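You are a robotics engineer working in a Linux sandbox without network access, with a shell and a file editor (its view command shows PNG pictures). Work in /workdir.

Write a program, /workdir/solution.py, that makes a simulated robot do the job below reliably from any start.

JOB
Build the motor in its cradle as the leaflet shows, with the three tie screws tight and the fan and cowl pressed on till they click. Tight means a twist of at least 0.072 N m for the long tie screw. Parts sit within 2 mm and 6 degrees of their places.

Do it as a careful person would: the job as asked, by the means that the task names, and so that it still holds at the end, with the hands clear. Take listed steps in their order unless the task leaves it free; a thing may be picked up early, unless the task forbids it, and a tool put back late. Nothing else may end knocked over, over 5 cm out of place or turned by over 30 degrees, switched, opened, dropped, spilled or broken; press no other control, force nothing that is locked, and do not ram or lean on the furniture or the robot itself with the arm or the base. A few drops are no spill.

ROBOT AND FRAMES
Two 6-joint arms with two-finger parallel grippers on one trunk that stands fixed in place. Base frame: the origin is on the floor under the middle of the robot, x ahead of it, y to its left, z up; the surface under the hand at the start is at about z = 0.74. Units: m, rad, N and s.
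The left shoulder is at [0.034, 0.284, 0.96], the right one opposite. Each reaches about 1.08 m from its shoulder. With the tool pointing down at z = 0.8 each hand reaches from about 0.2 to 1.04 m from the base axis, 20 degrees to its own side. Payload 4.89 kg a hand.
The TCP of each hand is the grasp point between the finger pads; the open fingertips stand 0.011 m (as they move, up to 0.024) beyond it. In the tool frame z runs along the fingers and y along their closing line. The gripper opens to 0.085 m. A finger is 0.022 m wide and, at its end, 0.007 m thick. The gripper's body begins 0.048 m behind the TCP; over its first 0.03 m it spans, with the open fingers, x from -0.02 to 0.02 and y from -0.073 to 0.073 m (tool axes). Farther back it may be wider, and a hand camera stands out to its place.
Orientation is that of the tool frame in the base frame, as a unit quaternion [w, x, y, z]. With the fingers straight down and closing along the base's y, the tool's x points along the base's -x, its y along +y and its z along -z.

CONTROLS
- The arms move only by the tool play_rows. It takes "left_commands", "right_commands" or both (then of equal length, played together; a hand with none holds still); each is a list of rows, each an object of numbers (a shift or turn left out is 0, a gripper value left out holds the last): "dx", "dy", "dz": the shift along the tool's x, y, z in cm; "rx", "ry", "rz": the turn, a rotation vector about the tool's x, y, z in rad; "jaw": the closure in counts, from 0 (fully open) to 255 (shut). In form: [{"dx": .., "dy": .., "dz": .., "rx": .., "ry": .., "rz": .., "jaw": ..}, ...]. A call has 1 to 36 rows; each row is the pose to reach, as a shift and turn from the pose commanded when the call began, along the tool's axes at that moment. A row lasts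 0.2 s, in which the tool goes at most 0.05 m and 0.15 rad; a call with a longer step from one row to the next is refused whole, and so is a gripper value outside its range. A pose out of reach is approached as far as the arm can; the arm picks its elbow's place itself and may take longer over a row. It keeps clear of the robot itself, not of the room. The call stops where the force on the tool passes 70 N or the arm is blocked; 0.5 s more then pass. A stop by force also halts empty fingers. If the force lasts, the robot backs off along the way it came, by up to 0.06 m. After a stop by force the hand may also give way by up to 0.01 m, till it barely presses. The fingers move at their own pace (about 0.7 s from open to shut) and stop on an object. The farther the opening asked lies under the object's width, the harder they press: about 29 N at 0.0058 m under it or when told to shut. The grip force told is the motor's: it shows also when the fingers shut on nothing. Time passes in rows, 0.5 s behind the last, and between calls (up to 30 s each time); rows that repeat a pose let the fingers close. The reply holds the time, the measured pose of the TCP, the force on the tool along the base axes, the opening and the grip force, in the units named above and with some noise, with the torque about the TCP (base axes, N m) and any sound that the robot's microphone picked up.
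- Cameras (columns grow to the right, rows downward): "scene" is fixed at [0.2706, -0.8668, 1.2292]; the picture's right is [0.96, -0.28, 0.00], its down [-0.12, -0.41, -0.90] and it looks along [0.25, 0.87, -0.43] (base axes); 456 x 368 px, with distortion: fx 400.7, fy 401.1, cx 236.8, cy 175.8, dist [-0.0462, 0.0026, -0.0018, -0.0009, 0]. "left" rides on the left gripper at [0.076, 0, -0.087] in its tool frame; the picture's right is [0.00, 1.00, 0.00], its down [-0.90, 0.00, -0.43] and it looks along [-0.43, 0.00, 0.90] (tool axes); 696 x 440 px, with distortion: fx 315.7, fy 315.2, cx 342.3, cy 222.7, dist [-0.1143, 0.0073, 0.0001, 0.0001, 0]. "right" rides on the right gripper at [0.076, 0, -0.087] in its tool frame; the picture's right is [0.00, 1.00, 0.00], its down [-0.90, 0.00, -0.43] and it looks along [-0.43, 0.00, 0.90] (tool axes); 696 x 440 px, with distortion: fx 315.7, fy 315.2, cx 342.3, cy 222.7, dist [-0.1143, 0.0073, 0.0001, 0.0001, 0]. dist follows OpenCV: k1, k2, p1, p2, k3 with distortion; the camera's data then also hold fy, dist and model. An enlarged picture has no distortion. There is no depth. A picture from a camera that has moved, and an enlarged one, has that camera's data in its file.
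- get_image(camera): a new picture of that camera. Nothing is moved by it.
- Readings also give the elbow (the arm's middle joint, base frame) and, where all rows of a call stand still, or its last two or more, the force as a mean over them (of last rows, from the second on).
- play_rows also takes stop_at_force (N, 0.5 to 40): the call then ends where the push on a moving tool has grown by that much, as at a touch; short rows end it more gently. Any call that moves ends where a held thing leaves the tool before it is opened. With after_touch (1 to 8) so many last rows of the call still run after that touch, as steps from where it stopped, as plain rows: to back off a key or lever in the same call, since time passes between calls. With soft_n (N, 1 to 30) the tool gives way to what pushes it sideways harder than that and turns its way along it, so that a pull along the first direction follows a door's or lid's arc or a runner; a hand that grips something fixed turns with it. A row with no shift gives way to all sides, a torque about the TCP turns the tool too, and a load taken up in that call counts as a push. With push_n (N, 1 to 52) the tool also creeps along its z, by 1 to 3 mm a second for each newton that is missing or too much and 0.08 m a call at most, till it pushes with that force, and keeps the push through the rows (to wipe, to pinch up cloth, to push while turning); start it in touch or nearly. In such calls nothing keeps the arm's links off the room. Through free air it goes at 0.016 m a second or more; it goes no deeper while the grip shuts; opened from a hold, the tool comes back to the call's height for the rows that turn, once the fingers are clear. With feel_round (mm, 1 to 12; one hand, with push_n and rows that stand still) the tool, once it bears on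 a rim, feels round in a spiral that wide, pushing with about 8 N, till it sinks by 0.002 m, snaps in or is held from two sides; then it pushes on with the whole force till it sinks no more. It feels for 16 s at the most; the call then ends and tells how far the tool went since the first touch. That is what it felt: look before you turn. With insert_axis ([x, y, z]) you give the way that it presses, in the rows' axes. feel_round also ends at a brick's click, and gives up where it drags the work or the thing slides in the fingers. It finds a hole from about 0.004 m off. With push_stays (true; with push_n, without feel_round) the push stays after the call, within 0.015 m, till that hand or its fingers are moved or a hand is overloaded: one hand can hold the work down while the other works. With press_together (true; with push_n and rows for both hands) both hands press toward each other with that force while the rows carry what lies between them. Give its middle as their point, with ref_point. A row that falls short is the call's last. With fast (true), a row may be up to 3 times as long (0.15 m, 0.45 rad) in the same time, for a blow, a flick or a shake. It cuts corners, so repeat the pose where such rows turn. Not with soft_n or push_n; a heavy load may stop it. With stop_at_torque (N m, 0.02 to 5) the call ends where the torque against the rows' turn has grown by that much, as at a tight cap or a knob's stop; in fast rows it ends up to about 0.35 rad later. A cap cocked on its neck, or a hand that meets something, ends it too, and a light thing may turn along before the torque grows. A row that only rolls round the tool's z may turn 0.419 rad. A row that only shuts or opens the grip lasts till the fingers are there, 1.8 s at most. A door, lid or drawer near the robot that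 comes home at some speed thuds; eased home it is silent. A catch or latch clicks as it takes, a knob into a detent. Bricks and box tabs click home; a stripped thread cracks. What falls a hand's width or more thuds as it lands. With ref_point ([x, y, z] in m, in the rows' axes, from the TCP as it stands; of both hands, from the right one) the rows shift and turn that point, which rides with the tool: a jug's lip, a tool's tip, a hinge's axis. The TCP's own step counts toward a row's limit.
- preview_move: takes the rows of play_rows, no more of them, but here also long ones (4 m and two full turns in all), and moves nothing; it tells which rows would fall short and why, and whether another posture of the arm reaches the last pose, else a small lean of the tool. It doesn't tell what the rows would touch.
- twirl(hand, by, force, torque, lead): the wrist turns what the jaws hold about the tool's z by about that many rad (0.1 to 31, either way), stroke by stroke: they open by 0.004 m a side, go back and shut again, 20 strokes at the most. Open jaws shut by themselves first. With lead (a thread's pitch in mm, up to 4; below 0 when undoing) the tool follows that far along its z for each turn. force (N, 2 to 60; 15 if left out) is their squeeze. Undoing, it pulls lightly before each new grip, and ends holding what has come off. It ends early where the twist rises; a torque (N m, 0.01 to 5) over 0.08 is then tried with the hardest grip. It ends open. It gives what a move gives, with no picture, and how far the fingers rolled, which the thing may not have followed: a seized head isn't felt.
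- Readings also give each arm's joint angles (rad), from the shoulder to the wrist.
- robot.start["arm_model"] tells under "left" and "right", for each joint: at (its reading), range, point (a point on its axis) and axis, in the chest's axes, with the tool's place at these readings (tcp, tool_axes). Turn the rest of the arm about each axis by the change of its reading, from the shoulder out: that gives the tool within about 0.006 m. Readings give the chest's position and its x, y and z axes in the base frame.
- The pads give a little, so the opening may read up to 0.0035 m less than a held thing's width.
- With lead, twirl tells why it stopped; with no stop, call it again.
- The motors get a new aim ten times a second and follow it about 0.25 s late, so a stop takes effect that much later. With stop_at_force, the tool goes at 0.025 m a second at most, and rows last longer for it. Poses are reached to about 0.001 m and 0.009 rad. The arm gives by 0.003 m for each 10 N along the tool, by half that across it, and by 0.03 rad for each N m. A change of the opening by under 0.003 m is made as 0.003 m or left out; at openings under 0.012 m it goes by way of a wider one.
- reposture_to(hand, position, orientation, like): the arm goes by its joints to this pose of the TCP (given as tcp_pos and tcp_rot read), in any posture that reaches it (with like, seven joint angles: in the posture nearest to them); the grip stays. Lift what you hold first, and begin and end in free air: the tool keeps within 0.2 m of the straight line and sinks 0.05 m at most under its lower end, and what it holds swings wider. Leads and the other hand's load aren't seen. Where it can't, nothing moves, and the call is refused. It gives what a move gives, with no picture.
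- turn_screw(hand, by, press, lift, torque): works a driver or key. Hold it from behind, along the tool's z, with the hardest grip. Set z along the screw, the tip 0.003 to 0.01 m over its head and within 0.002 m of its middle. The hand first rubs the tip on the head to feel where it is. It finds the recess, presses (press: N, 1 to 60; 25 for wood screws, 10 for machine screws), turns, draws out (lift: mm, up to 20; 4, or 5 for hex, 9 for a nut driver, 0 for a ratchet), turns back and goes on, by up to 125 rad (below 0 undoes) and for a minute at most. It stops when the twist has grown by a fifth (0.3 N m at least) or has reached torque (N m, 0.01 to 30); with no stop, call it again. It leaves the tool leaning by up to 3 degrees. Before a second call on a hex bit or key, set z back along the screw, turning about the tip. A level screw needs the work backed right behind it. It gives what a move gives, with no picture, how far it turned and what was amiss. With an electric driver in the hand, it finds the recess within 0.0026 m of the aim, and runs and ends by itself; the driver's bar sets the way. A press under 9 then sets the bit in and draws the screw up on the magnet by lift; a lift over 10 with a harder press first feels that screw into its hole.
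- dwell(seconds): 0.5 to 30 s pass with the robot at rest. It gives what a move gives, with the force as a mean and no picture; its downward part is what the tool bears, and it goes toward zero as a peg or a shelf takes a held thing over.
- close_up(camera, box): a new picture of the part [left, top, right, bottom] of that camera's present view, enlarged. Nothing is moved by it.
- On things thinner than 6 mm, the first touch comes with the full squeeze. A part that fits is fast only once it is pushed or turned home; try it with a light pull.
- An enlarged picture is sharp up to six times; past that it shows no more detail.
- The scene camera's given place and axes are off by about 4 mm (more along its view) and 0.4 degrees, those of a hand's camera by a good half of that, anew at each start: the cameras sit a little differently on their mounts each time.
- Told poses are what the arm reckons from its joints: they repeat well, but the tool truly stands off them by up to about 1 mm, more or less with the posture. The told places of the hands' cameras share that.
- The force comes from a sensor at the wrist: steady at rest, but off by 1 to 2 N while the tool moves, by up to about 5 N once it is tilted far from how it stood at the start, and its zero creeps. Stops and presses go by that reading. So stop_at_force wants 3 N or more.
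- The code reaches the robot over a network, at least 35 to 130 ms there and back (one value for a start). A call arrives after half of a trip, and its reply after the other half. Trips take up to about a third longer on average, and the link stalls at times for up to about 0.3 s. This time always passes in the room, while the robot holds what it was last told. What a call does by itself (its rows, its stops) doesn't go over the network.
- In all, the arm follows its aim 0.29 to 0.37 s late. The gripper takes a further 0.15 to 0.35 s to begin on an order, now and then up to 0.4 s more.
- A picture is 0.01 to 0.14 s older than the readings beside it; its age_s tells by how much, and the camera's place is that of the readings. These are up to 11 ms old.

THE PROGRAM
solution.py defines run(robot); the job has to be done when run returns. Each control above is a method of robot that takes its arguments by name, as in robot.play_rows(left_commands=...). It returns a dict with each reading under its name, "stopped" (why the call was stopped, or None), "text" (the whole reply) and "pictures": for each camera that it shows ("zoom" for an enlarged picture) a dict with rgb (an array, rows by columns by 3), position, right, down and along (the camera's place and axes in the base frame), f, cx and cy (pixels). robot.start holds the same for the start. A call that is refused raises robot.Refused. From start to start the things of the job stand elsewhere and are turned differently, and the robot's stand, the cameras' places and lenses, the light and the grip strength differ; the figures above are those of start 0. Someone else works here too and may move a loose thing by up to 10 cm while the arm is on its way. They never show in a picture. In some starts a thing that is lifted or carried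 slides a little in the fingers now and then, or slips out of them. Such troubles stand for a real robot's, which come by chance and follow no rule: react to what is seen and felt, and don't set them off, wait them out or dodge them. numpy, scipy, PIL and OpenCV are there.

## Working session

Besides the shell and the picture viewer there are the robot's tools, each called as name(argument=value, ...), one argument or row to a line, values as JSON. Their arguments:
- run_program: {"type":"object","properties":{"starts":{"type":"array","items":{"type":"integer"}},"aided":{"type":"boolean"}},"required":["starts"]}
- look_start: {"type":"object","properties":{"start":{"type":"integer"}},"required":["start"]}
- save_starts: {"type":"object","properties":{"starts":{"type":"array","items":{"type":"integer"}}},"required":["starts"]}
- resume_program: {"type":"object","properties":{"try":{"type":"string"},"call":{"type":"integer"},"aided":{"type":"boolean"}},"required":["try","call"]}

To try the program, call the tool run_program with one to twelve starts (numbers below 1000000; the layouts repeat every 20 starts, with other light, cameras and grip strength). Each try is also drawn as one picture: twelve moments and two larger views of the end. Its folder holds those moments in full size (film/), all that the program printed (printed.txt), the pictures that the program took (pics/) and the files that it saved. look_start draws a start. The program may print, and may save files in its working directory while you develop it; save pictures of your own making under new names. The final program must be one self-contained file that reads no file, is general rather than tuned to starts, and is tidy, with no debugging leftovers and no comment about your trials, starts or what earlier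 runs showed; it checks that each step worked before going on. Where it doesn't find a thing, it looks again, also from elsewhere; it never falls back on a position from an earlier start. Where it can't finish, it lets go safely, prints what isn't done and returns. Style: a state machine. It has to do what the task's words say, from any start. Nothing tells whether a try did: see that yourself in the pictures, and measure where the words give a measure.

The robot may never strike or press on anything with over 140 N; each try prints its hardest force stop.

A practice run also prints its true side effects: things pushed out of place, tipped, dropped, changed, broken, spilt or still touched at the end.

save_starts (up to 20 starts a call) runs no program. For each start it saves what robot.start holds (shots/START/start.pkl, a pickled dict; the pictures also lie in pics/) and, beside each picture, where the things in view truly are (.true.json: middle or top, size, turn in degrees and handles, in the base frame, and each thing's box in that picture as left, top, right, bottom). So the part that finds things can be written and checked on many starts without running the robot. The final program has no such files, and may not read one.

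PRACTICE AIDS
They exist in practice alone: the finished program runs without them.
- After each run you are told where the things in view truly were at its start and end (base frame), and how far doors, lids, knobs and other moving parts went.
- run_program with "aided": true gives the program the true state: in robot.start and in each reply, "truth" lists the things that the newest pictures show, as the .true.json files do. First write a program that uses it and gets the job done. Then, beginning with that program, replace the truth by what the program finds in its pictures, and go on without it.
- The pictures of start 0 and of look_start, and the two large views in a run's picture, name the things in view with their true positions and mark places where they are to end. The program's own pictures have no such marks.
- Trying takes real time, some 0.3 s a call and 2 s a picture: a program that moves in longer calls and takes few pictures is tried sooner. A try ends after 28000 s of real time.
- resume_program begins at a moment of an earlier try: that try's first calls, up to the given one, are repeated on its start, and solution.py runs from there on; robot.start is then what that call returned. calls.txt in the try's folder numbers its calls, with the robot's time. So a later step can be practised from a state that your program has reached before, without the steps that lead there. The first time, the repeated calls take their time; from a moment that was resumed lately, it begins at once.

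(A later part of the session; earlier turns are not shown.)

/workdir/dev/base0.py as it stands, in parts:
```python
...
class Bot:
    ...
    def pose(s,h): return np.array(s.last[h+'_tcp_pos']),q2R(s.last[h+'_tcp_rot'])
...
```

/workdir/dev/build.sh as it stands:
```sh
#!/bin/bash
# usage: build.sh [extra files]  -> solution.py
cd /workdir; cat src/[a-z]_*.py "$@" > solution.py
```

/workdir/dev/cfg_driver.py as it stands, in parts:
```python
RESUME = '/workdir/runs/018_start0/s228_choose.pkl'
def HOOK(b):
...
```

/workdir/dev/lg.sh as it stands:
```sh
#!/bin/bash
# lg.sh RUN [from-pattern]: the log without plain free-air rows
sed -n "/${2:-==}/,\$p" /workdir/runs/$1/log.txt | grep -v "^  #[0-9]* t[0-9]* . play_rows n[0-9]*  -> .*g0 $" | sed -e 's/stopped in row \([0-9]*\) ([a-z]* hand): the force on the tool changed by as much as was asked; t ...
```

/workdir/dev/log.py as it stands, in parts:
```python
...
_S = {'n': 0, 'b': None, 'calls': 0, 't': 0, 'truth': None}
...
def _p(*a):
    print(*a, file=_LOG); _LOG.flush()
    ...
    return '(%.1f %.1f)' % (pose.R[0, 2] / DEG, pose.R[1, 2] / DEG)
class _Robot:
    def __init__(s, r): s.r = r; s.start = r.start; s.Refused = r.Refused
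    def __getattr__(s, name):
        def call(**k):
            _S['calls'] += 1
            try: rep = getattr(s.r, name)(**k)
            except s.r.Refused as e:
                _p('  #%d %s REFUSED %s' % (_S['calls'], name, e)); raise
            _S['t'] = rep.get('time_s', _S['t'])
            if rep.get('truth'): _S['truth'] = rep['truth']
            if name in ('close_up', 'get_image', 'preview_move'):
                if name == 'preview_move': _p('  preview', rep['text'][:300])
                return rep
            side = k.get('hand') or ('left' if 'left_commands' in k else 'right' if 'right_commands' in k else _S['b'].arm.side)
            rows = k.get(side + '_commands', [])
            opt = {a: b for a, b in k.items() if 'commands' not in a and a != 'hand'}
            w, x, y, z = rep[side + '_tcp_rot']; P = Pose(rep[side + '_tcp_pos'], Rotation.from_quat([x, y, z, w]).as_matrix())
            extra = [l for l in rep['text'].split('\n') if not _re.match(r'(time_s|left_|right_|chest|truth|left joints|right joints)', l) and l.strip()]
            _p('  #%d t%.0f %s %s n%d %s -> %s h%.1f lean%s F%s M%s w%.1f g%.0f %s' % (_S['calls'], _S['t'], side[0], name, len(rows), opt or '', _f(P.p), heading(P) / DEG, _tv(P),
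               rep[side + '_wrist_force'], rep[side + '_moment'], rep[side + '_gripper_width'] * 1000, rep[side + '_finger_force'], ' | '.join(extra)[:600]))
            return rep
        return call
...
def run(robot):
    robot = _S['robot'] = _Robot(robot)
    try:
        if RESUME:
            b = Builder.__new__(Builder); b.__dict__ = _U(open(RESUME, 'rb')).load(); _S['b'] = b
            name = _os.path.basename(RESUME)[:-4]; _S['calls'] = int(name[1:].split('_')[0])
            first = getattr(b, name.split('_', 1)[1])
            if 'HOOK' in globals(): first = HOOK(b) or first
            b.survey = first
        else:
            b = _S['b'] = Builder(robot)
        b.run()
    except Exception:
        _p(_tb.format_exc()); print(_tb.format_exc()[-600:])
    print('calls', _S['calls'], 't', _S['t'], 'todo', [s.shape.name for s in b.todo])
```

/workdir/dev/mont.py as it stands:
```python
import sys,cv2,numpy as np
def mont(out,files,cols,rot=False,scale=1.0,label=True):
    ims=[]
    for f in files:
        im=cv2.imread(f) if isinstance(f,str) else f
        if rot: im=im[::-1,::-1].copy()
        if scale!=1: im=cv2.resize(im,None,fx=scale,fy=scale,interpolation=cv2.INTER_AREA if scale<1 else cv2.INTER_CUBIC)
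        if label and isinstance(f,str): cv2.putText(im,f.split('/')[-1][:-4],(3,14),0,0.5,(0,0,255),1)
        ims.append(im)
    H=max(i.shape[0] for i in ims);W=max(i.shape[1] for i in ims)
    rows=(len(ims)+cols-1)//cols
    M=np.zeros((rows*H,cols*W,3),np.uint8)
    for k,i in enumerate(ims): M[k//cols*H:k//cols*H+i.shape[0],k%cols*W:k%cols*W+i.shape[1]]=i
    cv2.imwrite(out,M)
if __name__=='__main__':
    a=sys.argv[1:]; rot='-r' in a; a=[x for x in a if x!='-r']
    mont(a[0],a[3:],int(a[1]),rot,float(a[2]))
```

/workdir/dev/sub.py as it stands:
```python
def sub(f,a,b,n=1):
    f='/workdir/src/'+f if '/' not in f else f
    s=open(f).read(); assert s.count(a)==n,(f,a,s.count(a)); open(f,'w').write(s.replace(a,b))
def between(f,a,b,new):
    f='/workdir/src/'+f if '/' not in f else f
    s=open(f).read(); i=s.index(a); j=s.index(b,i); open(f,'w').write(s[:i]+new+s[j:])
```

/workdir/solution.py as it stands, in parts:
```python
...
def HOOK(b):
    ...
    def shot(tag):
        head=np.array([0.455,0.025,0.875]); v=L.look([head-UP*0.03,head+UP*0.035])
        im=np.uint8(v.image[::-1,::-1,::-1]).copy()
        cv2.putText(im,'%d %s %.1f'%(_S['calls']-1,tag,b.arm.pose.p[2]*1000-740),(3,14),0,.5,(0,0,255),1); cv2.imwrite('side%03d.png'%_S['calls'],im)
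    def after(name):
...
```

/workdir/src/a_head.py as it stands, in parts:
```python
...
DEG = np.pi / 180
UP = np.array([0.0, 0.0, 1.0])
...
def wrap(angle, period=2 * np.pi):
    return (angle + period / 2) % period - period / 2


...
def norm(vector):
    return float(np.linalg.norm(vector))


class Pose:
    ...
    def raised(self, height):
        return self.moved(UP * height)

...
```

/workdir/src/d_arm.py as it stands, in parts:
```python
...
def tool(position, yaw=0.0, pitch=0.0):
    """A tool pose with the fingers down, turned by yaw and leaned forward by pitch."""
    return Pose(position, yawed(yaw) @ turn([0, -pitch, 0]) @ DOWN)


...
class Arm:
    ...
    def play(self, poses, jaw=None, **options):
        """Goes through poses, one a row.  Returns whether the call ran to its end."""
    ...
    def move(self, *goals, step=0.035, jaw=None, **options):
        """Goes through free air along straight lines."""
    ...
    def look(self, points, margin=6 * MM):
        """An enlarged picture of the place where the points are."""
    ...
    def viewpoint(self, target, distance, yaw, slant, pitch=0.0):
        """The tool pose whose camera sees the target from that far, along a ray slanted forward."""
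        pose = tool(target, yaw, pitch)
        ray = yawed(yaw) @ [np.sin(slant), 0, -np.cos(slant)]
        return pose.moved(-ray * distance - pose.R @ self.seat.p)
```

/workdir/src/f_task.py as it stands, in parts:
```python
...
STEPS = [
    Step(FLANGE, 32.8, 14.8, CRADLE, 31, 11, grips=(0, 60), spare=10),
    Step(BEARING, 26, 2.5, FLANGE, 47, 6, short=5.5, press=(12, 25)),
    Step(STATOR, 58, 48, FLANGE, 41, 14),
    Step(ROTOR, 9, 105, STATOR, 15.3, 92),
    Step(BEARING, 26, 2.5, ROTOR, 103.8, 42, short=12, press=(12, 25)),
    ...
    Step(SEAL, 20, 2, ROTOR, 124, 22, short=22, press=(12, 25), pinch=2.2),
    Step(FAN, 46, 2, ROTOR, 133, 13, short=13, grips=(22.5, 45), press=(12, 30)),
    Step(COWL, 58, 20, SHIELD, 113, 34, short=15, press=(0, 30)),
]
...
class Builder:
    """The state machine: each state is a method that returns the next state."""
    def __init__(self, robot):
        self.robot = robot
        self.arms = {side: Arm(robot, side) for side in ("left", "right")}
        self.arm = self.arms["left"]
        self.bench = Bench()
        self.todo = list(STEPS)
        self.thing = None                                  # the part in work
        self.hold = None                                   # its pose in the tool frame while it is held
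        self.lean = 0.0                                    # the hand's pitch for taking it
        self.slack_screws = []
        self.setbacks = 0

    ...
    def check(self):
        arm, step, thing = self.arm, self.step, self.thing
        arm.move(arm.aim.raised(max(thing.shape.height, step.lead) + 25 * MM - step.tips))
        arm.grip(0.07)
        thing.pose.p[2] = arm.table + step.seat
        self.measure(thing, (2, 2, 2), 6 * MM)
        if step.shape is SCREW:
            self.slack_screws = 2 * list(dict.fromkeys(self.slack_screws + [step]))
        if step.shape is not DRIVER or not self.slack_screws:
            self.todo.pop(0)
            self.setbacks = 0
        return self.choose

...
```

View /workdir/v/a.png

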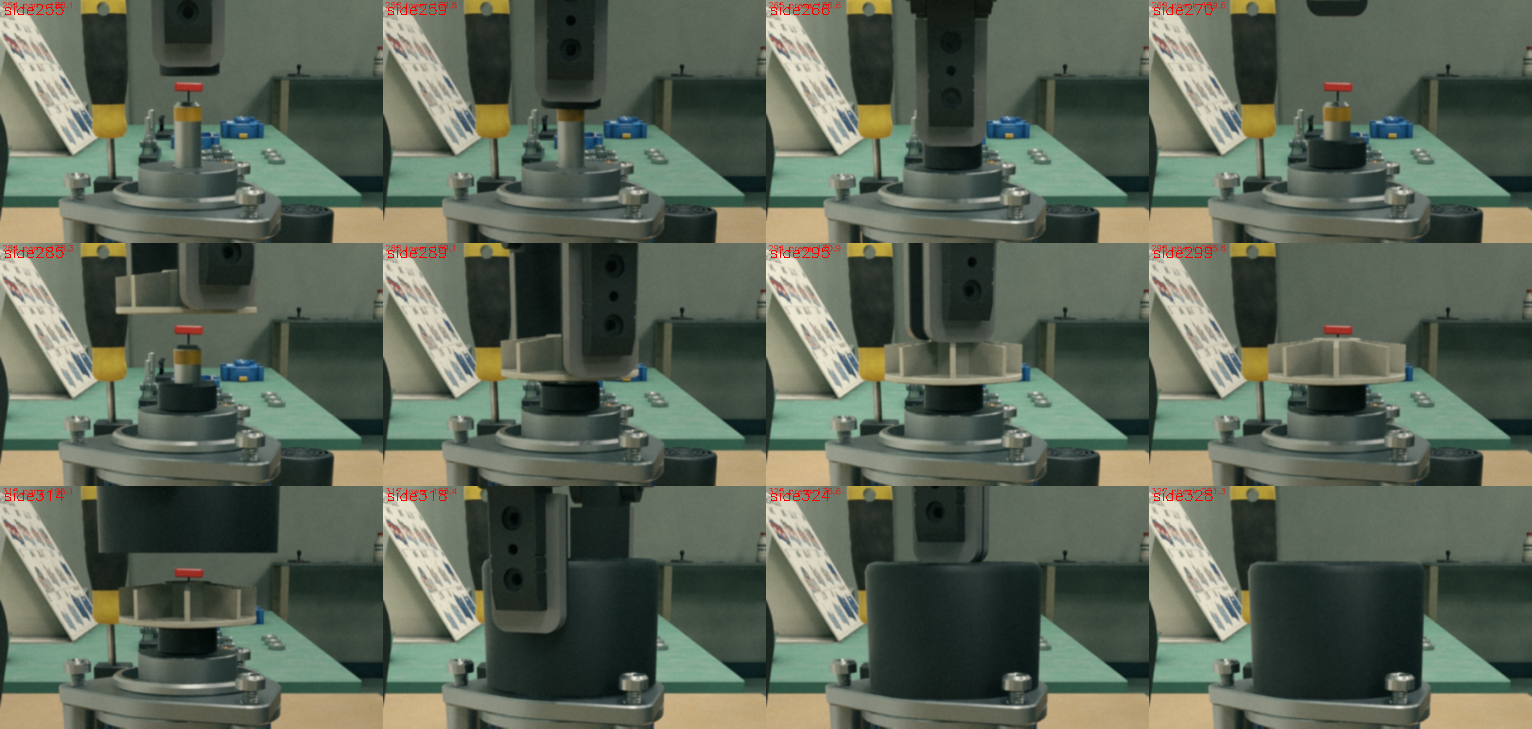

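View /workdir/v/b.png

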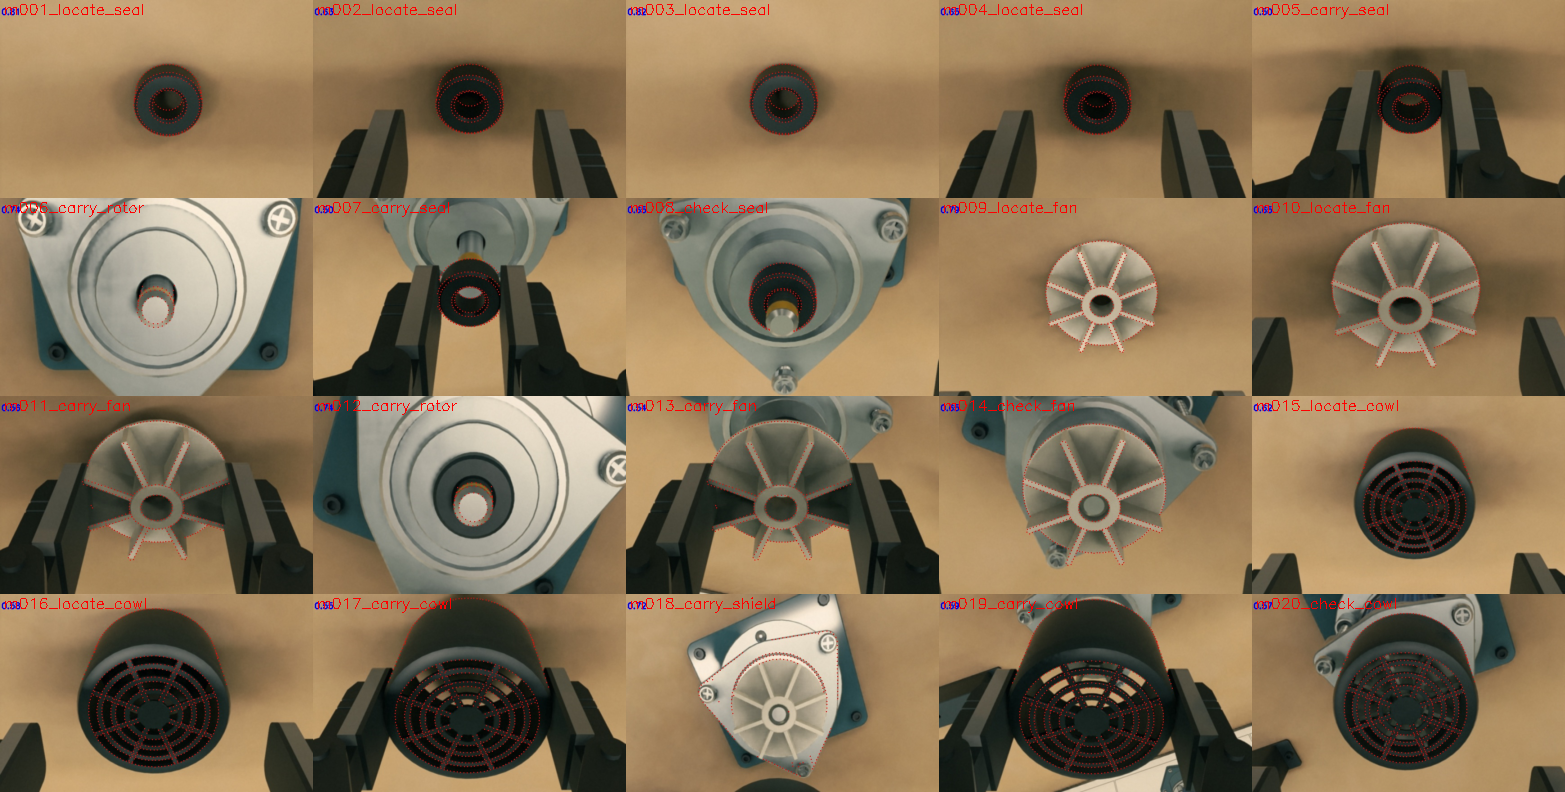

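```bash
cd /workdir && ls runs/030_start0/*.pkl | grep '/s' ; cp dev/cfg.py dev/cfg_side.py; cat > dev/cfg.py <<'E'
RESUME = '/workdir/runs/018_start0/s228_choose.pkl'
def HOOK(b):
    b.todo=STEPS[10:11]; b.slack_screws=[]; b.setbacks=0; b.lean=0.
    STEPS[10].shut=0.0168
    L=b.arms['left']; c=np.array([0.45,0.035,0.875])
    L.move(tool([0.45,0.42,1.1],-90*DEG)); L.move(L.viewpoint(c,0.25,-90*DEG,85*DEG,45*DEG))
    def shot(tag):
        head=np.array([0.455,0.025,0.88]); v=L.look([head-UP*0.015,head+UP*0.015])
        im=np.uint8(v.image[::-1,::-1,::-1]).copy()
        cv2.putText(im,'%d %s %.1f'%(_S['calls']-1,tag,b.arm.pose.p[2]*1000-740),(3,44),0,.5,(0,0,255),1); cv2.imwrite('side%03d.png'%_S['calls'],im)
    def lower(self,depth):
        a=self.arm
        for k in range(12):
            a.play([a.aim.raised(-0.0015)]*3)
            if k%2: shot('')
    Builder.lower=lower
def STOP(b, name): return b.setbacks>1 or name=='press'
E
dev/build.sh dev/log.py dev/cfg.py
```

```text
runs/030_start0/s230_choose.pkl
runs/030_start0/s231_locate.pkl
runs/030_start0/s240_choose.pkl
runs/030_start0/s241_locate.pkl
runs/030_start0/s249_carry.pkl
runs/030_start0/s255_insert.pkl
runs/030_start0/s260_press.pkl
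runs/030_start0/s270_choose.pkl
runs/030_start0/s271_locate.pkl
runs/030_start0/s279_carry.pkl
runs/030_start0/s285_insert.pkl
runs/030_start0/s290_press.pkl
runs/030_start0/s299_choose.pkl
runs/030_start0/s300_locate.pkl
runs/030_start0/s308_carry.pkl
runs/030_start0/s314_insert.pkl
runs/030_start0/s319_press.pkl
runs/030_start0/s328_choose.pkl
```

resume_program(
  try="018_start0",
  call=228,
  aided=true,
)

```text
start 0: the program ran to its end; ended at 451 s after 36 calls; force stops 0; side effects: none; picture: runs/031_start0/film.png
truly, at the start (base frame, m): round motor flange middle [0.356, 0.097, 0.752], turned -95.0 degrees; small sealed bearing middle [0.336, 0.321, 0.744], turned -122.0 degrees; small sealed bearing middle [0.413, 0.394, 0.744], turned -104.0 degrees; finned motor stator middle [0.567, 0.148, 0.773], turned -80.0 degrees; motor rotor middle [0.495, 0.315, 0.81], turned -90.0 degrees; motor end shield middle [0.358, -0.033, 0.759], turned -105.0 degrees; rubber shaft seal middle [0.423, -0.266, 0.744], turned -88.0 degrees; long tie screw middle [0.525, -0.127, 0.776], turned -90.0 degrees; long tie screw middle [0.525, -0.165, 0.776], turned -90.0 degrees; long tie screw middle [0.525, -0.203, 0.776], turned -90.0 degrees; cooling fan middle [0.38, -0.164, 0.746], turned -120.0 degrees; fan cowl middle [0.363, -0.362, 0.76], turned -114.0 degrees; cross screwdriver middle [0.518, -0.295, 0.845], turned 102.0 degrees; masking tape middle [0.805, -0.335, 0.752], turned -84.0 degrees; marker pen middle [0.805, -0.505, 0.749], turned -25.0 degrees; leaflet middle [0.784, 0.003, 0.873], turned -85.0 degrees
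truly, at the end (base frame, m): round motor flange middle [0.455, 0.025, 0.783], turned -90.0 degrees; finned motor stator middle [0.455, 0.025, 0.814], turned -80.0 degrees; motor rotor middle [0.455, 0.025, 0.82], turned -90.0 degrees; motor end shield middle [0.461, 0.025, 0.846], turned -90.0 degrees; rubber shaft seal middle [0.455, 0.025, 0.869], turned -84.0 degrees; long tie screw middle [0.493, 0.025, 0.828], turned -45.0 degrees; long tie screw middle [0.436, 0.058, 0.828], turned -105.0 degrees; long tie screw middle [0.436, -0.008, 0.828], turned -29.0 degrees; cooling fan middle [0.38, -0.164, 0.746], turned -120.0 degrees; fan cowl middle [0.363, -0.362, 0.76], turned -114.0 degrees; leaflet middle [0.784, 0.003, 0.873], turned -85.0 degrees; cross screwdriver middle [0.518, -0.295, 0.845], turned 102.0 degrees
calls 264 t 450.9 todo ['seal']
```

```bash
cd /workdir; dev/lg.sh 031_start0 == 330 | head -150; python3 dev/mont.py v/a.png 5 0.45 runs/031_start0/side*.png runs/031_start0/m0*.jpg
```

```text
== choose seal  (call 230, t 413)
  preview every row is in reach
== locate seal  (call 231, t 413)
   fit m001 seal score 0.82 at (423.9 -266.3 0.9) yaw 0.0 tilt (0.1 -0.0) moved [-0.26  3.41  0.  ] dyaw 0.0 measure
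   fit m002 seal score 0.63 at (424.0 -266.3 0.8) yaw -0.0 tilt (0.1 -0.0) moved [ 0.09  0.05 -0.07] dyaw -0.0 measure
== grip seal  (call 235, t 418)
  #237 t422 r n6 sf6 -> (423.9 -266.0 26.5) h0.1 lean(0.0 -0.1) F[-0.2, -0.4, 0.0] w34.0 g0 
  #238 t424 r n1  -> (424.0 -266.0 26.6) h0.2 lean(0.0 -0.1) F[-0.2, -0.5, 0.1] w18.9 g7 
  #239 t425 r n3  -> (424.1 -266.8 36.9) h0.1 lean(0.0 -0.1) F[-0.5, -0.2, -0.4] w18.9 g7 
    hold [ 0.05  0.   25.82] (-0.1 -0.1)
== carry seal  (call 239, t 425)
   fit m003 seal score 0.49 at (424.4 -266.4 11.0) yaw -0.1 tilt (-0.1 -0.0) moved [ 0.4   0.46 -0.12] dyaw -0.0 check_hold
  #241 t429 r n16  -> (506.6 24.2 198.0) h0.2 lean(0.0 0.0) F[-0.9, 0.0, -0.4] w18.9 g7 
   fit m004 rotor score 0.75 at (456.0 24.7 16.4) yaw 0.2 tilt (0.0 -0.0) moved [-0.05 -0.53  0.02] dyaw 0.0 measure
  #243 t431 r n5  -> (456.5 23.7 181.5) h0.1 lean(0.0 -0.1) F[-0.5, -0.5, 0.0] w18.9 g7 
   fit m005 seal score 0.47 at (457.2 24.2 155.5) yaw -0.1 tilt (-0.3 0.0) moved [ 0.34  0.09 -0.05] dyaw -0.0 check_hold
    hold [-0.68  0.55 25.99] (0.3 -0.1)
== insert seal  (call 244, t 431)
  #245 t433 r n2  -> (455.7 23.9 176.5) h-0.2 lean(-0.5 0.1) F[-0.5, -0.1, 0.1] w18.9 g7 
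  #246 t434 r n3  -> (455.7 23.8 174.3) h-0.2 lean(-0.5 0.1) F[-0.4, -0.2, 0.2] w18.9 g7 
  #247 t435 r n3  -> (455.7 24.0 173.3) h-0.2 lean(-0.5 0.1) F[-0.7, -0.2, 0.4] w18.9 g7 
  #249 t437 r n3  -> (455.8 24.0 172.1) h-0.2 lean(-0.5 0.1) F[-0.5, -0.2, 0.4] w18.9 g6 
  #250 t438 r n3  -> (455.7 23.9 170.1) h-0.2 lean(-0.5 0.1) F[-0.3, -0.2, 0.1] w18.9 g7 
  #252 t439 r n3  -> (455.8 24.0 169.4) h-0.2 lean(-0.5 0.1) F[-0.3, -0.1, 0.6] w18.9 g7 
  #253 t441 r n3  -> (456.0 24.1 168.5) h-0.2 lean(-0.5 0.1) F[0.1, 0.1, 2.8] w18.9 g7 
  #255 t442 r n3  -> (456.4 24.5 168.4) h-0.3 lean(-0.3 0.1) F[-0.4, -0.1, 7.1] w18.9 g7 
  #256 t443 r n3  -> (456.4 23.9 167.9) h-0.3 lean(-0.3 0.1) F[-0.4, 0.3, 7.7] w18.9 g6 
  #258 t445 r n3  -> (456.5 24.0 166.2) h-0.2 lean(-0.3 0.2) F[-0.6, 0.2, 6.6] w18.9 g7 
  #259 t447 r n3  -> (455.8 23.6 160.7) h-0.2 lean(-0.5 0.1) F[-0.5, -0.2, -0.2] w20.1 g12 
  #261 t448 r n3  -> (455.8 23.5 160.1) h-0.2 lean(-0.5 0.1) F[-0.1, -0.1, 0.0] w20.1 g13 
  #262 t450 r n3  -> (456.1 23.6 157.9) h-0.2 lean(-0.5 0.1) F[-0.3, 0.0, 0.0] w20.1 g13 
== press seal  (call 264, t 451)
!! calls 264 t 450.9 todo ['seal']
```

View /workdir/v/a.png

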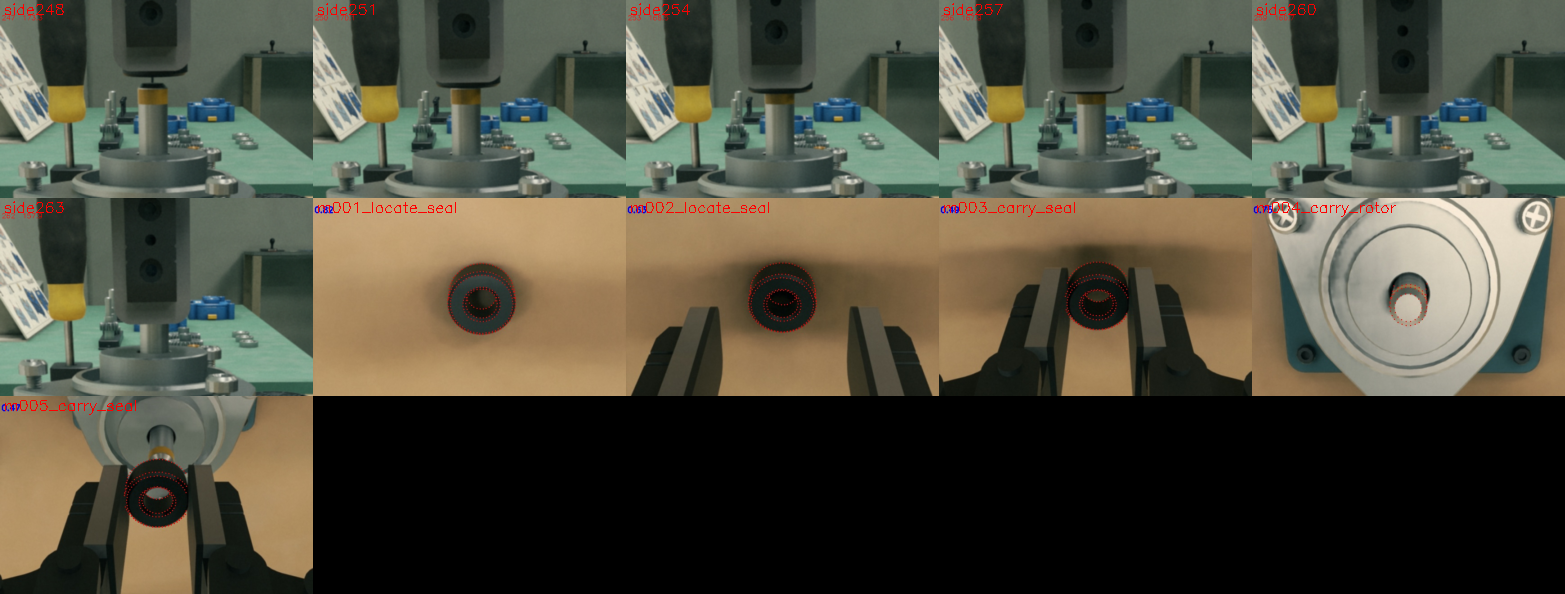

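```bash
cd /workdir/dev && python3 - <<'E'
from sub import *
sub('f_task.py','press=(12, 25)','press=(13, 25)',3)
sub('f_task.py','124, 22, short=22, press=(13, 25), pinch=2.2','124, 22, short=20.5, press=(13, 12), pinch=2.5')
sub('f_task.py','ROTOR, 133, 13, short=13, grips=(22.5, 45), press=(12, 30)','ROTOR, 133.7, 12, short=6, grips=(22.5, 45), press=(13, 30)')
sub('f_task.py','113, 34, short=15','113, 34, short=6')
sub('f_task.py','''        self.slack_screws = []
''','''        self.screws, self.slack_screws = [], []
''')
sub('f_task.py','''            self.slack_screws = 2 * list(dict.fromkeys(self.slack_screws + [step]))
''','''            self.screws.append(step)
            self.slack_screws.append(step)
''')
sub('/workdir/dev/log.py','''            if rep.get('truth'): _S['truth'] = rep['truth']
''','''            if rep.get('truth'): _truth(rep['truth'])
''')
sub('/workdir/dev/log.py','''class _Robot:''','''_KNOWN = {}
def _truth(things):
    things = things['things'] if isinstance(things, dict) else things
    for t in things:
        name = t['name'].split()[-1]; c = np.array(t['centre']); old = _KNOWN.setdefault(name, [])
        if any(norm(c - o[0]) < 0.0016 and abs(t.get('tilt', 0) - o[1]) < 2 and abs(wrap(t['yaw'] - o[2], 360)) < 3 for o in old): continue
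        many = {'bearing': 2, 'screw': 3}.get(name, 1)
        if len(old) >= many and _S['calls'] > 2: _p('     truth', name, '(%.0f %.0f %.0f)' % tuple((c - [0, 0, .74]) * 1000), 'yaw', t['yaw'], 'tilt', t.get('tilt'))
        old.append((c, t.get('tilt', 0), t['yaw']))
        if many == 1: del old[:-1]
class _Robot:''')
sub('/workdir/dev/log.py','''    robot = _S['robot'] = _Robot(robot)
''','''    robot = _S['robot'] = _Robot(robot)
    if robot.start.get('truth'): _truth(robot.start['truth'])
''')
E
cat > cfg.py <<'E'
RESUME = None
def STOP(b, name): return b.setbacks>3
E
cd ..; dev/build.sh dev/log.py dev/cfg.py
```

```text
(no output)
```

run_program(
  starts=[0,1,2,3,7,10],
  aided=true,
)

```text
start 0: the program ran to its end; ended at 417 s after 249 calls; force stops 0; side effects: none; picture: runs/032_start0/film.png
truly, at the start (base frame, m): round motor flange middle [0.356, 0.097, 0.752], turned -95.0 degrees; small sealed bearing middle [0.336, 0.321, 0.744], turned -122.0 degrees; small sealed bearing middle [0.413, 0.394, 0.744], turned -104.0 degrees; finned motor stator middle [0.567, 0.148, 0.773], turned -80.0 degrees; motor rotor middle [0.495, 0.315, 0.81], turned -90.0 degrees; motor end shield middle [0.358, -0.033, 0.759], turned -105.0 degrees; rubber shaft seal middle [0.423, -0.266, 0.744], turned -88.0 degrees; long tie screw middle [0.525, -0.127, 0.776], turned -90.0 degrees; long tie screw middle [0.525, -0.165, 0.776], turned -90.0 degrees; long tie screw middle [0.525, -0.203, 0.776], turned -90.0 degrees; cooling fan middle [0.38, -0.164, 0.746], turned -120.0 degrees; fan cowl middle [0.363, -0.362, 0.76], turned -114.0 degrees; cross screwdriver middle [0.518, -0.295, 0.845], turned 102.0 degrees; masking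 tape middle [0.805, -0.335, 0.752], turned -84.0 degrees; marker pen middle [0.805, -0.505, 0.749], turned -25.0 degrees; leaflet middle [0.784, 0.003, 0.873], turned -85.0 degrees
truly, at the end (base frame, m): round motor flange middle [0.455, 0.025, 0.783], turned -90.0 degrees; small sealed bearing middle [0.455, 0.025, 0.848], turned -102.0 degrees; finned motor stator middle [0.455, 0.025, 0.814], turned -80.0 degrees; motor rotor middle [0.455, 0.025, 0.82], turned -89.0 degrees; motor end shield middle [0.461, 0.025, 0.846], turned -87.0 degrees; rubber shaft seal middle [0.423, -0.266, 0.744], turned -88.0 degrees; long tie screw middle [0.525, -0.127, 0.776], turned -90.0 degrees; long tie screw middle [0.525, -0.165, 0.776], turned -90.0 degrees; long tie screw middle [0.525, -0.203, 0.776], turned -90.0 degrees; cooling fan middle [0.38, -0.164, 0.746], turned -120.0 degrees; fan cowl middle [0.363, -0.362, 0.76], turned -114.0 degrees; cross screwdriver middle [0.518, -0.295, 0.845], turned 102.0 degrees
the end shield doesn't go in; trying again
the end shield has slipped out of the fingers; trying again
Stopped: not found: end shield. Not done: end shield, tie screw, tie screw, tie screw, screwdriver, seal, fan, cowl
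calls 249 t 411.7 todo ['end shield', 'tie screw', 'tie screw', 'tie screw', 'screwdriver', 'seal', 'fan', 'cowl']

start 1: the program ran to its end; ended at 1229 s after 355 calls; force stops 0; side effects: mo driver is still touched; picture: runs/032_start1/film.png
truly, at the start (base frame, m): round motor flange middle [0.348, 0.099, 0.752], turned -71.0 degrees; small sealed bearing middle [0.305, 0.277, 0.744], turned -58.0 degrees; small sealed bearing middle [0.29, 0.336, 0.744], turned -80.0 degrees; finned motor stator middle [0.529, 0.172, 0.773], turned -95.0 degrees; motor rotor middle [0.495, 0.315, 0.81], turned -90.0 degrees; motor end shield middle [0.393, -0.08, 0.759], turned -129.0 degrees; rubber shaft seal middle [0.365, -0.192, 0.744], turned -101.0 degrees; long tie screw middle [0.525, -0.127, 0.776], turned -90.0 degrees; long tie screw middle [0.525, -0.165, 0.776], turned -90.0 degrees; long tie screw middle [0.525, -0.203, 0.776], turned -90.0 degrees; cooling fan middle [0.378, -0.248, 0.746], turned -97.0 degrees; fan cowl middle [0.313, -0.338, 0.76], turned -63.0 degrees; cross screwdriver middle [0.518, -0.295, 0.845], turned 102.0 degrees; leaflet middle [0.754, 0.113, 0.873], turned -72.0 degrees; ear defenders middle [0.805, 0.475, 0.781], turned -75.0 degrees; masking tape middle [0.805, -0.335, 0.752], turned -84.0 degrees
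truly, at the end (base frame, m): round motor flange middle [0.455, 0.025, 0.783], turned -90.0 degrees; finned motor stator middle [0.454, 0.025, 0.814], turned -95.0 degrees; motor rotor middle [0.455, 0.025, 0.82], turned -93.0 degrees; motor end shield middle [0.461, 0.025, 0.847], turned -91.0 degrees; rubber shaft seal middle [0.365, -0.192, 0.744], turned -101.0 degrees; long tie screw middle [0.431, -0.015, 0.827], turned -28.0 degrees; long tie screw middle [0.434, 0.066, 0.826], turned -88.0 degrees; long tie screw middle [0.493, 0.025, 0.823], turned -68.0 degrees; cooling fan middle [0.378, -0.248, 0.746], turned -97.0 degrees; fan cowl middle [0.313, -0.338, 0.76], turned -63.0 degrees; cross screwdriver middle [0.438, -0.011, 0.978], turned -3.0 degrees; leaflet middle [0.754, 0.113, 0.873], turned -72.0 degrees
the bearing didn't come between the fingers; trying again
the bearing isn't where it was; trying again
the tie screw doesn't go in; trying again
the tie screw doesn't go in; trying again
the screwdriver didn't get the screw tight; trying again
the screwdriver didn't get the screw tight; trying again
the screwdriver didn't get the screw tight; trying again
the screwdriver didn't get the screw tight; trying again
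calls 355 t 1229.3 todo ['screwdriver', 'seal', 'fan', 'cowl']

start 2: the program ran to its end; ended at 252 s after 166 calls; force stops 0; side effects: mo stator is still touched; picture: runs/032_start2/film.png
truly, at the start (base frame, m): round motor flange middle [0.403, 0.16, 0.752], turned -77.0 degrees; small sealed bearing middle [0.414, 0.286, 0.744], turned -70.0 degrees; small sealed bearing middle [0.279, 0.293, 0.744], turned -115.0 degrees; finned motor stator middle [0.533, 0.207, 0.773], turned -89.0 degrees; motor rotor middle [0.495, 0.315, 0.81], turned -90.0 degrees; motor end shield middle [0.375, -0.115, 0.759], turned -76.0 degrees; rubber shaft seal middle [0.292, -0.172, 0.744], turned -55.0 degrees; long tie screw middle [0.525, -0.127, 0.776], turned -90.0 degrees; long tie screw middle [0.525, -0.165, 0.776], turned -90.0 degrees; long tie screw middle [0.525, -0.203, 0.776], turned -90.0 degrees; cooling fan middle [0.438, -0.242, 0.746], turned -125.0 degrees; fan cowl middle [0.393, -0.326, 0.76], turned -73.0 degrees; cross screwdriver middle [0.518, -0.295, 0.845], turned 101.0 degrees; leaflet middle [0.773, 0.046, 0.873], turned -94.0 degrees; ear defenders middle [0.805, 0.475, 0.781], turned -75.0 degrees; masking tape middle [0.805, -0.335, 0.752], turned -84.0 degrees
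truly, at the end (base frame, m): round motor flange middle [0.455, 0.025, 0.783], turned -90.0 degrees; small sealed bearing middle [0.427, 0.181, 0.744], turned 45.0 degrees; finned motor stator middle [0.458, 0.026, 0.828], turned -84.0 degrees; motor rotor middle [0.495, 0.315, 0.81], turned -90.0 degrees; motor end shield middle [0.375, -0.115, 0.759], turned -76.0 degrees; rubber shaft seal middle [0.292, -0.172, 0.744], turned -55.0 degrees; long tie screw middle [0.525, -0.127, 0.776], turned -90.0 degrees; long tie screw middle [0.525, -0.165, 0.776], turned -90.0 degrees; long tie screw middle [0.525, -0.203, 0.776], turned -90.0 degrees; cooling fan middle [0.438, -0.242, 0.746], turned -125.0 degrees; fan cowl middle [0.393, -0.326, 0.76], turned -73.0 degrees; leaflet middle [0.773, 0.046, 0.873], turned -94.0 degrees; cross screwdriver middle [0.518, -0.295, 0.845], turned 101.0 degrees
the bearing has slipped out of the fingers; trying again
the stator has slipped out of the fingers; trying again
the stator doesn't go in; trying again
the stator doesn't go in; trying again
Stopped: the stator doesn't show in the fingers. Not done: stator, rotor, bearing, end shield, tie screw, tie screw, tie screw, screwdriver, seal, fan, cowl
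calls 166 t 251.6 todo ['stator', 'rotor', 'bearing', 'end shield', 'tie screw', 'tie screw', 'tie screw', 'screwdriver', 'seal', 'fan', 'cowl']

start 3: the program ran to its end; ended at 385 s after 248 calls; force stops 0; side effects: none; picture: runs/032_start3/film.png
truly, at the start (base frame, m): round motor flange middle [0.318, 0.199, 0.752], turned -106.0 degrees; small sealed bearing middle [0.321, 0.335, 0.744], turned -126.0 degrees; small sealed bearing middle [0.293, 0.397, 0.744], turned -94.0 degrees; finned motor stator middle [0.539, 0.16, 0.773], turned -58.0 degrees; motor rotor middle [0.495, 0.315, 0.81], turned -90.0 degrees; motor end shield middle [0.401, -0.088, 0.759], turned -127.0 degrees; rubber shaft seal middle [0.328, -0.246, 0.744], turned -121.0 degrees; long tie screw middle [0.525, -0.127, 0.776], turned -90.0 degrees; long tie screw middle [0.525, -0.165, 0.776], turned -90.0 degrees; long tie screw middle [0.525, -0.203, 0.776], turned -90.0 degrees; cooling fan middle [0.423, -0.246, 0.746], turned -109.0 degrees; fan cowl middle [0.364, -0.363, 0.76], turned -83.0 degrees; cross screwdriver middle [0.518, -0.295, 0.845], turned 101.0 degrees; leaflet middle [0.767, 0.086, 0.873], turned -97.0 degrees; masking tape middle [0.805, -0.335, 0.752], turned -84.0 degrees; marker pen middle [0.805, -0.505, 0.749], turned -25.0 degrees
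truly, at the end (base frame, m): round motor flange middle [0.455, 0.025, 0.783], turned -90.0 degrees; small sealed bearing middle [0.455, 0.025, 0.791], turned -126.0 degrees; small sealed bearing middle [0.455, 0.025, 0.848], turned -95.0 degrees; finned motor stator middle [0.455, 0.025, 0.814], turned -58.0 degrees; motor rotor middle [0.455, 0.025, 0.82], turned -90.0 degrees; motor end shield middle [0.461, 0.025, 0.846], turned -90.0 degrees; rubber shaft seal middle [0.328, -0.246, 0.744], turned -121.0 degrees; long tie screw middle [0.525, -0.127, 0.776], turned -90.0 degrees; long tie screw middle [0.525, -0.165, 0.776], turned -90.0 degrees; long tie screw middle [0.525, -0.203, 0.776], turned -90.0 degrees; cooling fan middle [0.423, -0.246, 0.746], turned -109.0 degrees; fan cowl middle [0.364, -0.363, 0.76], turned -83.0 degrees; cross screwdriver middle [0.518, -0.295, 0.845], turned 101.0 degrees
the tie screw isn't where it was; trying again
the tie screw isn't where it was; trying again
the tie screw isn't where it was; trying again
the tie screw isn't where it was; trying again
calls 248 t 385.2 todo ['tie screw', 'tie screw', 'tie screw', 'screwdriver', 'seal', 'fan', 'cowl']

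start 7: the program ran to its end; ended at 344 s after 205 calls; force stops 0; side effects: none; picture: runs/032_start7/film.png
truly, at the start (base frame, m): round motor flange middle [0.376, 0.173, 0.752], turned -86.0 degrees; small sealed bearing middle [0.387, 0.333, 0.744], turned -95.0 degrees; small sealed bearing middle [0.351, 0.386, 0.744], turned -81.0 degrees; finned motor stator middle [0.589, 0.198, 0.773], turned -58.0 degrees; motor rotor middle [0.495, 0.315, 0.81], turned -90.0 degrees; motor end shield middle [0.447, -0.11, 0.759], turned -99.0 degrees; rubber shaft seal middle [0.297, -0.247, 0.744], turned -90.0 degrees; long tie screw middle [0.525, -0.127, 0.776], turned -90.0 degrees; long tie screw middle [0.525, -0.165, 0.776], turned -90.0 degrees; long tie screw middle [0.525, -0.203, 0.776], turned -90.0 degrees; cooling fan middle [0.362, -0.118, 0.746], turned -94.0 degrees; fan cowl middle [0.355, -0.347, 0.76], turned -105.0 degrees; cross screwdriver middle [0.518, -0.295, 0.845], turned 101.0 degrees; leaflet middle [0.776, -0.046, 0.873], turned -91.0 degrees; masking tape middle [0.805, -0.335, 0.752], turned -84.0 degrees; ear defenders middle [0.805, 0.475, 0.781], turned -75.0 degrees
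truly, at the end (base frame, m): round motor flange middle [0.455, 0.025, 0.783], turned 30.0 degrees; small sealed bearing middle [0.455, 0.025, 0.848], turned -81.0 degrees; small sealed bearing middle [0.455, 0.025, 0.791], turned 8.0 degrees; finned motor stator middle [0.455, 0.025, 0.814], turned -58.0 degrees; motor rotor middle [0.455, 0.025, 0.82], turned -90.0 degrees; motor end shield middle [0.461, 0.025, 0.846], turned -90.0 degrees; rubber shaft seal middle [0.297, -0.247, 0.744], turned -90.0 degrees; long tie screw middle [0.525, -0.127, 0.776], turned -90.0 degrees; long tie screw middle [0.525, -0.165, 0.776], turned -90.0 degrees; long tie screw middle [0.525, -0.203, 0.776], turned -90.0 degrees; cooling fan middle [0.362, -0.118, 0.746], turned -94.0 degrees; fan cowl middle [0.355, -0.347, 0.76], turned -105.0 degrees; cross screwdriver middle [0.518, -0.295, 0.845], turned 101.0 degrees
the tie screw isn't where it was; trying again
the tie screw isn't where it was; trying again
the tie screw isn't where it was; trying again
the tie screw isn't where it was; trying again
calls 205 t 344.0 todo ['tie screw', 'tie screw', 'tie screw', 'screwdriver', 'seal', 'fan', 'cowl']

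start 10: the program ran to its end; ended at 396 s after 254 calls; force stops 0; side effects: mo screw is still touched; picture: runs/032_start10/film.png
truly, at the start (base frame, m): round motor flange middle [0.306, 0.173, 0.752], turned -88.0 degrees; small sealed bearing middle [0.439, 0.349, 0.744], turned -84.0 degrees; small sealed bearing middle [0.339, 0.378, 0.744], turned -111.0 degrees; finned motor stator middle [0.551, 0.19, 0.773], turned -67.0 degrees; motor rotor middle [0.495, 0.315, 0.81], turned -90.0 degrees; motor end shield middle [0.353, -0.111, 0.759], turned -117.0 degrees; rubber shaft seal middle [0.31, -0.238, 0.744], turned -78.0 degrees; long tie screw middle [0.525, -0.127, 0.776], turned -90.0 degrees; long tie screw middle [0.525, -0.165, 0.776], turned -90.0 degrees; long tie screw middle [0.525, -0.203, 0.776], turned -90.0 degrees; cooling fan middle [0.425, -0.252, 0.746], turned -92.0 degrees; fan cowl middle [0.373, -0.376, 0.76], turned -63.0 degrees; leaflet middle [0.763, 0.139, 0.873], turned -95.0 degrees; cross screwdriver middle [0.518, -0.295, 0.845], turned 102.0 degrees; ear defenders middle [0.805, 0.475, 0.781], turned -75.0 degrees; masking tape middle [0.805, -0.335, 0.752], turned -84.0 degrees
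truly, at the end (base frame, m): round motor flange middle [0.455, 0.025, 0.783], turned -90.0 degrees; small sealed bearing middle [0.455, 0.025, 0.791], turned -84.0 degrees; finned motor stator middle [0.454, 0.025, 0.814], turned -67.0 degrees; motor rotor middle [0.455, 0.025, 0.82], turned -90.0 degrees; motor end shield middle [0.461, 0.026, 0.846], turned -91.0 degrees; rubber shaft seal middle [0.31, -0.238, 0.744], turned -78.0 degrees; long tie screw middle [0.43, 0.063, 0.896], turned -148.0 degrees; long tie screw middle [0.493, 0.025, 0.828], turned -28.0 degrees; long tie screw middle [0.525, -0.203, 0.776], turned -90.0 degrees; cooling fan middle [0.425, -0.252, 0.746], turned -92.0 degrees; fan cowl middle [0.373, -0.376, 0.76], turned -63.0 degrees; leaflet middle [0.763, 0.139, 0.873], turned -95.0 degrees; cross screwdriver middle [0.518, -0.295, 0.845], turned 102.0 degrees
the tie screw doesn't go in; trying again
the tie screw doesn't go in; trying again
Stopped: the tie screw doesn't show in the fingers. Not done: tie screw, tie screw, screwdriver, seal, fan, cowl
calls 254 t 395.7 todo ['tie screw', 'tie screw', 'screwdriver', 'seal', 'fan', 'cowl']
```

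```bash
cd /workdir/runs && for r in 032_*; do echo $r $(ls $r/pics/*.png | wc -l) pics; ls -l --time-style=full-iso $r/log.txt $r/film.png $r/solution.py $r/s0*_choose.pkl | awk '{print $7,$9}' | cut -c1-8,19- | head -5| tr '\n' ' '; echo; done; head -30 032_start0/calls.txt; ls 032_start0/pics | sed 's/.*_//' | sort | uniq -c
```

```text
032_start0 116 pics
00:00:00 032_start0/film.png 13:37:22 032_start0/log.txt 13:26:05 032_start0/s040_choose.pkl 13:26:54 032_start0/s061_choose.pkl 13:28:12 032_start0/s086_choose.pkl 
032_start1 99 pics
00:00:00 032_start1/film.png 14:22:15 032_start1/log.txt 13:26:20 032_start1/s040_choose.pkl 13:27:15 032_start1/s061_choose.pkl 13:28:35 032_start1/s086_choose.pkl 
032_start10 80 pics
00:00:00 032_start10/film.png 13:37:39 032_start10/log.txt 13:26:14 032_start10/s040_choose.pkl 13:27:07 032_start10/s061_choose.pkl 13:27:42 032_start10/s083_choose.pkl 
032_start2 60 pics
00:00:00 032_start2/film.png 13:31:45 032_start2/log.txt 13:26:15 032_start2/s040_choose.pkl 13:27:14 032_start2/s062_choose.pkl 13:27:48 032_start2/s079_choose.pkl 
032_start3 84 pics
00:00:00 032_start3/film.png 13:36:26 032_start3/log.txt 13:27:05 032_start3/s040_choose.pkl 13:27:57 032_start3/s061_choose.pkl 13:28:33 032_start3/s077_choose.pkl 
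032_start7 74 pics
00:00:00 032_start7/film.png 13:35:45 032_start7/log.txt 13:26:57 032_start7/s040_choose.pkl 13:27:58 032_start7/s062_choose.pkl 13:29:13 032_start7/s087_choose.pkl 
1 3.5 s play_rows
2 3.6 s close_up
3 6.3 s close_up
4 7.5 s close_up
5 8.8 s close_up
6 10.3 s close_up
7 11.7 s close_up
8 16.2 s play_rows
9 20.3 s play_rows
10 20.4 s close_up
11 20.9 s close_up
12 25.7 s play_rows
13 25.8 s close_up
14 27.9 s play_rows
15 28.0 s close_up
16 31.9 s play_rows
17 32.0 s close_up
18 38.1 s play_rows
19 38.2 s close_up
20 45.3 s play_rows
21 45.4 s close_up
22 49.9 s play_rows
23 50.0 s close_up
24 53.5 s play_rows
25 53.6 s close_up
26 60.1 s play_rows
27 65.7 s play_rows
28 65.8 s close_up
29 67.9 s play_rows
30 68.0 s close_up
      1 left.json
      1 left.png
      1 right.json
      1 right.png
      1 scene.json
      1 scene.png
    113 zoom.json
    113 zoom.png
```

```bash
cd /workdir && dev/lg.sh 032_start0 "== choose end" 250 | cut -c1-250 | head -70
```

```text
== choose end shield  (call 155, t 263)
  preview every row is in reach
== locate end shield  (call 157, t 269)
   fit m045 end shield score 0.76 at (353.1 -30.9 0.3) yaw -14.4 tilt (0.1 0.0) moved [ 1.72 -0.29 -0.45] dyaw -0.4 measure
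   fit m046 end shield score 0.75 at (353.0 -31.0 0.3) yaw -14.5 tilt (0.1 0.0) moved [-0.05 -0.11 -0.04] dyaw -0.1 measure
== grip end shield  (call 161, t 277)
  #163 t280 r n5 sf6 -> (352.6 -31.5 53.8) h-0.0 lean(0.1 -0.1) F[-0.1, -0.4, 0.2] w47.9 g0 
  #164 t283 r n1  -> (352.7 -31.4 53.8) h-0.0 lean(0.1 -0.1) F[0.0, -0.4, 0.6] w34.0 g28 
     truth shield (358 -33 29) yaw -105.0 tilt 0
  #165 t284 r n3  -> (352.6 -31.3 63.8) h-0.0 lean(0.1 -0.1) F[-0.3, -0.5, -1.4] w34.0 g28 
    hold [-0.23  0.05 53.52] (-0.2 -0.1)
== carry end shield  (call 165, t 284)
   fit m047 end shield score 0.68 at (353.4 -30.9 10.1) yaw -14.5 tilt (-0.0 0.1) moved [ 0.46  0.51 -0.15] dyaw -0.0 check_hold
     truth shield (509 38 165) yaw -87.0 tilt 1
  #167 t287 r n12  -> (503.1 37.3 205.1) h14.6 lean(0.4 -0.1) F[-0.1, -0.4, -1.0] w32.8 g25 
   fit m048 rotor score 0.48 at (455.9 24.4 16.6) yaw -0.2 tilt (0.0 -0.0) moved [ 0.66 -1.07  0.06] dyaw 0.0 measure
     truth shield (461 24 149) yaw -87.0 tilt 1
  #169 t289 r n5  -> (455.4 23.5 188.4) h14.6 lean(-0.0 0.1) F[-0.5, -0.3, -0.4] w32.8 g26 
   fit m049 end shield score 0.32 at (452.4 23.7 134.3) yaw 0.4 tilt (1.2 0.1) moved [-3.52 -0.61 -0.41] dyaw 0.3 check_hold
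    hold [ 2.88  0.85 54.08] (-1.2 -0.1)
== insert end shield  (call 170, t 289)
     truth shield (464 25 144) yaw -87.0 tilt 2
  #171 t290 r n2  -> (458.1 23.9 184.1) h14.6 lean(1.0 0.2) F[-0.4, -0.2, -0.8] w32.8 g26 
     truth shield (462 24 107) yaw -87.0 tilt 3
  #172 t296 r n35 {'stop_at_force': 9.728000000000002} -> (457.1 25.5 149.2) h14.6 lean(0.8 0.7) F[-0.2, -0.1, 0.5] w25.2 g0 stopped in row 26 (right hand): the held thing left the tool; the commanded pose is now the measured one
     truth shield (461 25 106) yaw -87.0 tilt 0
  #173 t298 r dwell n0 {'seconds': 0.5} -> (457.0 25.5 149.2) h14.7 lean(0.9 0.6) F[0.1, -0.2, 0.2] w25.2 g0 
!! the end shield doesn't go in; trying again
    hold [ 2.88  0.85 54.08] (-1.2 -0.1)
== carry end shield  (call 174, t 299)
   fit m050 end shield score 0.06 at (455.1 27.4 129.6) yaw 0.2 tilt (0.1 0.3) moved [-0.73  3.39 -0.15] dyaw -0.2 check_hold
   fit m051 rotor score 0.32 at (455.4 24.7 16.6) yaw -0.2 tilt (0.1 -0.0) moved [-0.49  0.28  0.03] dyaw 0.0 measure
!! the end shield has slipped out of the fingers; trying again
    hold [ 2.88  0.85 54.08] (-1.2 -0.1)
== search end shield  (call 178, t 303)
== survey end shield  (call 185, t 306)
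== give_up end shield  (call 249, t 412)
!! Stopped: not found: end shield. Not done: end shield, tie screw, tie screw, tie screw, screwdriver, seal, fan, cowl
!! calls 249 t 411.7 todo ['end shield', 'tie screw', 'tie screw', 'tie screw', 'screwdriver', 'seal', 'fan', 'cowl']
```

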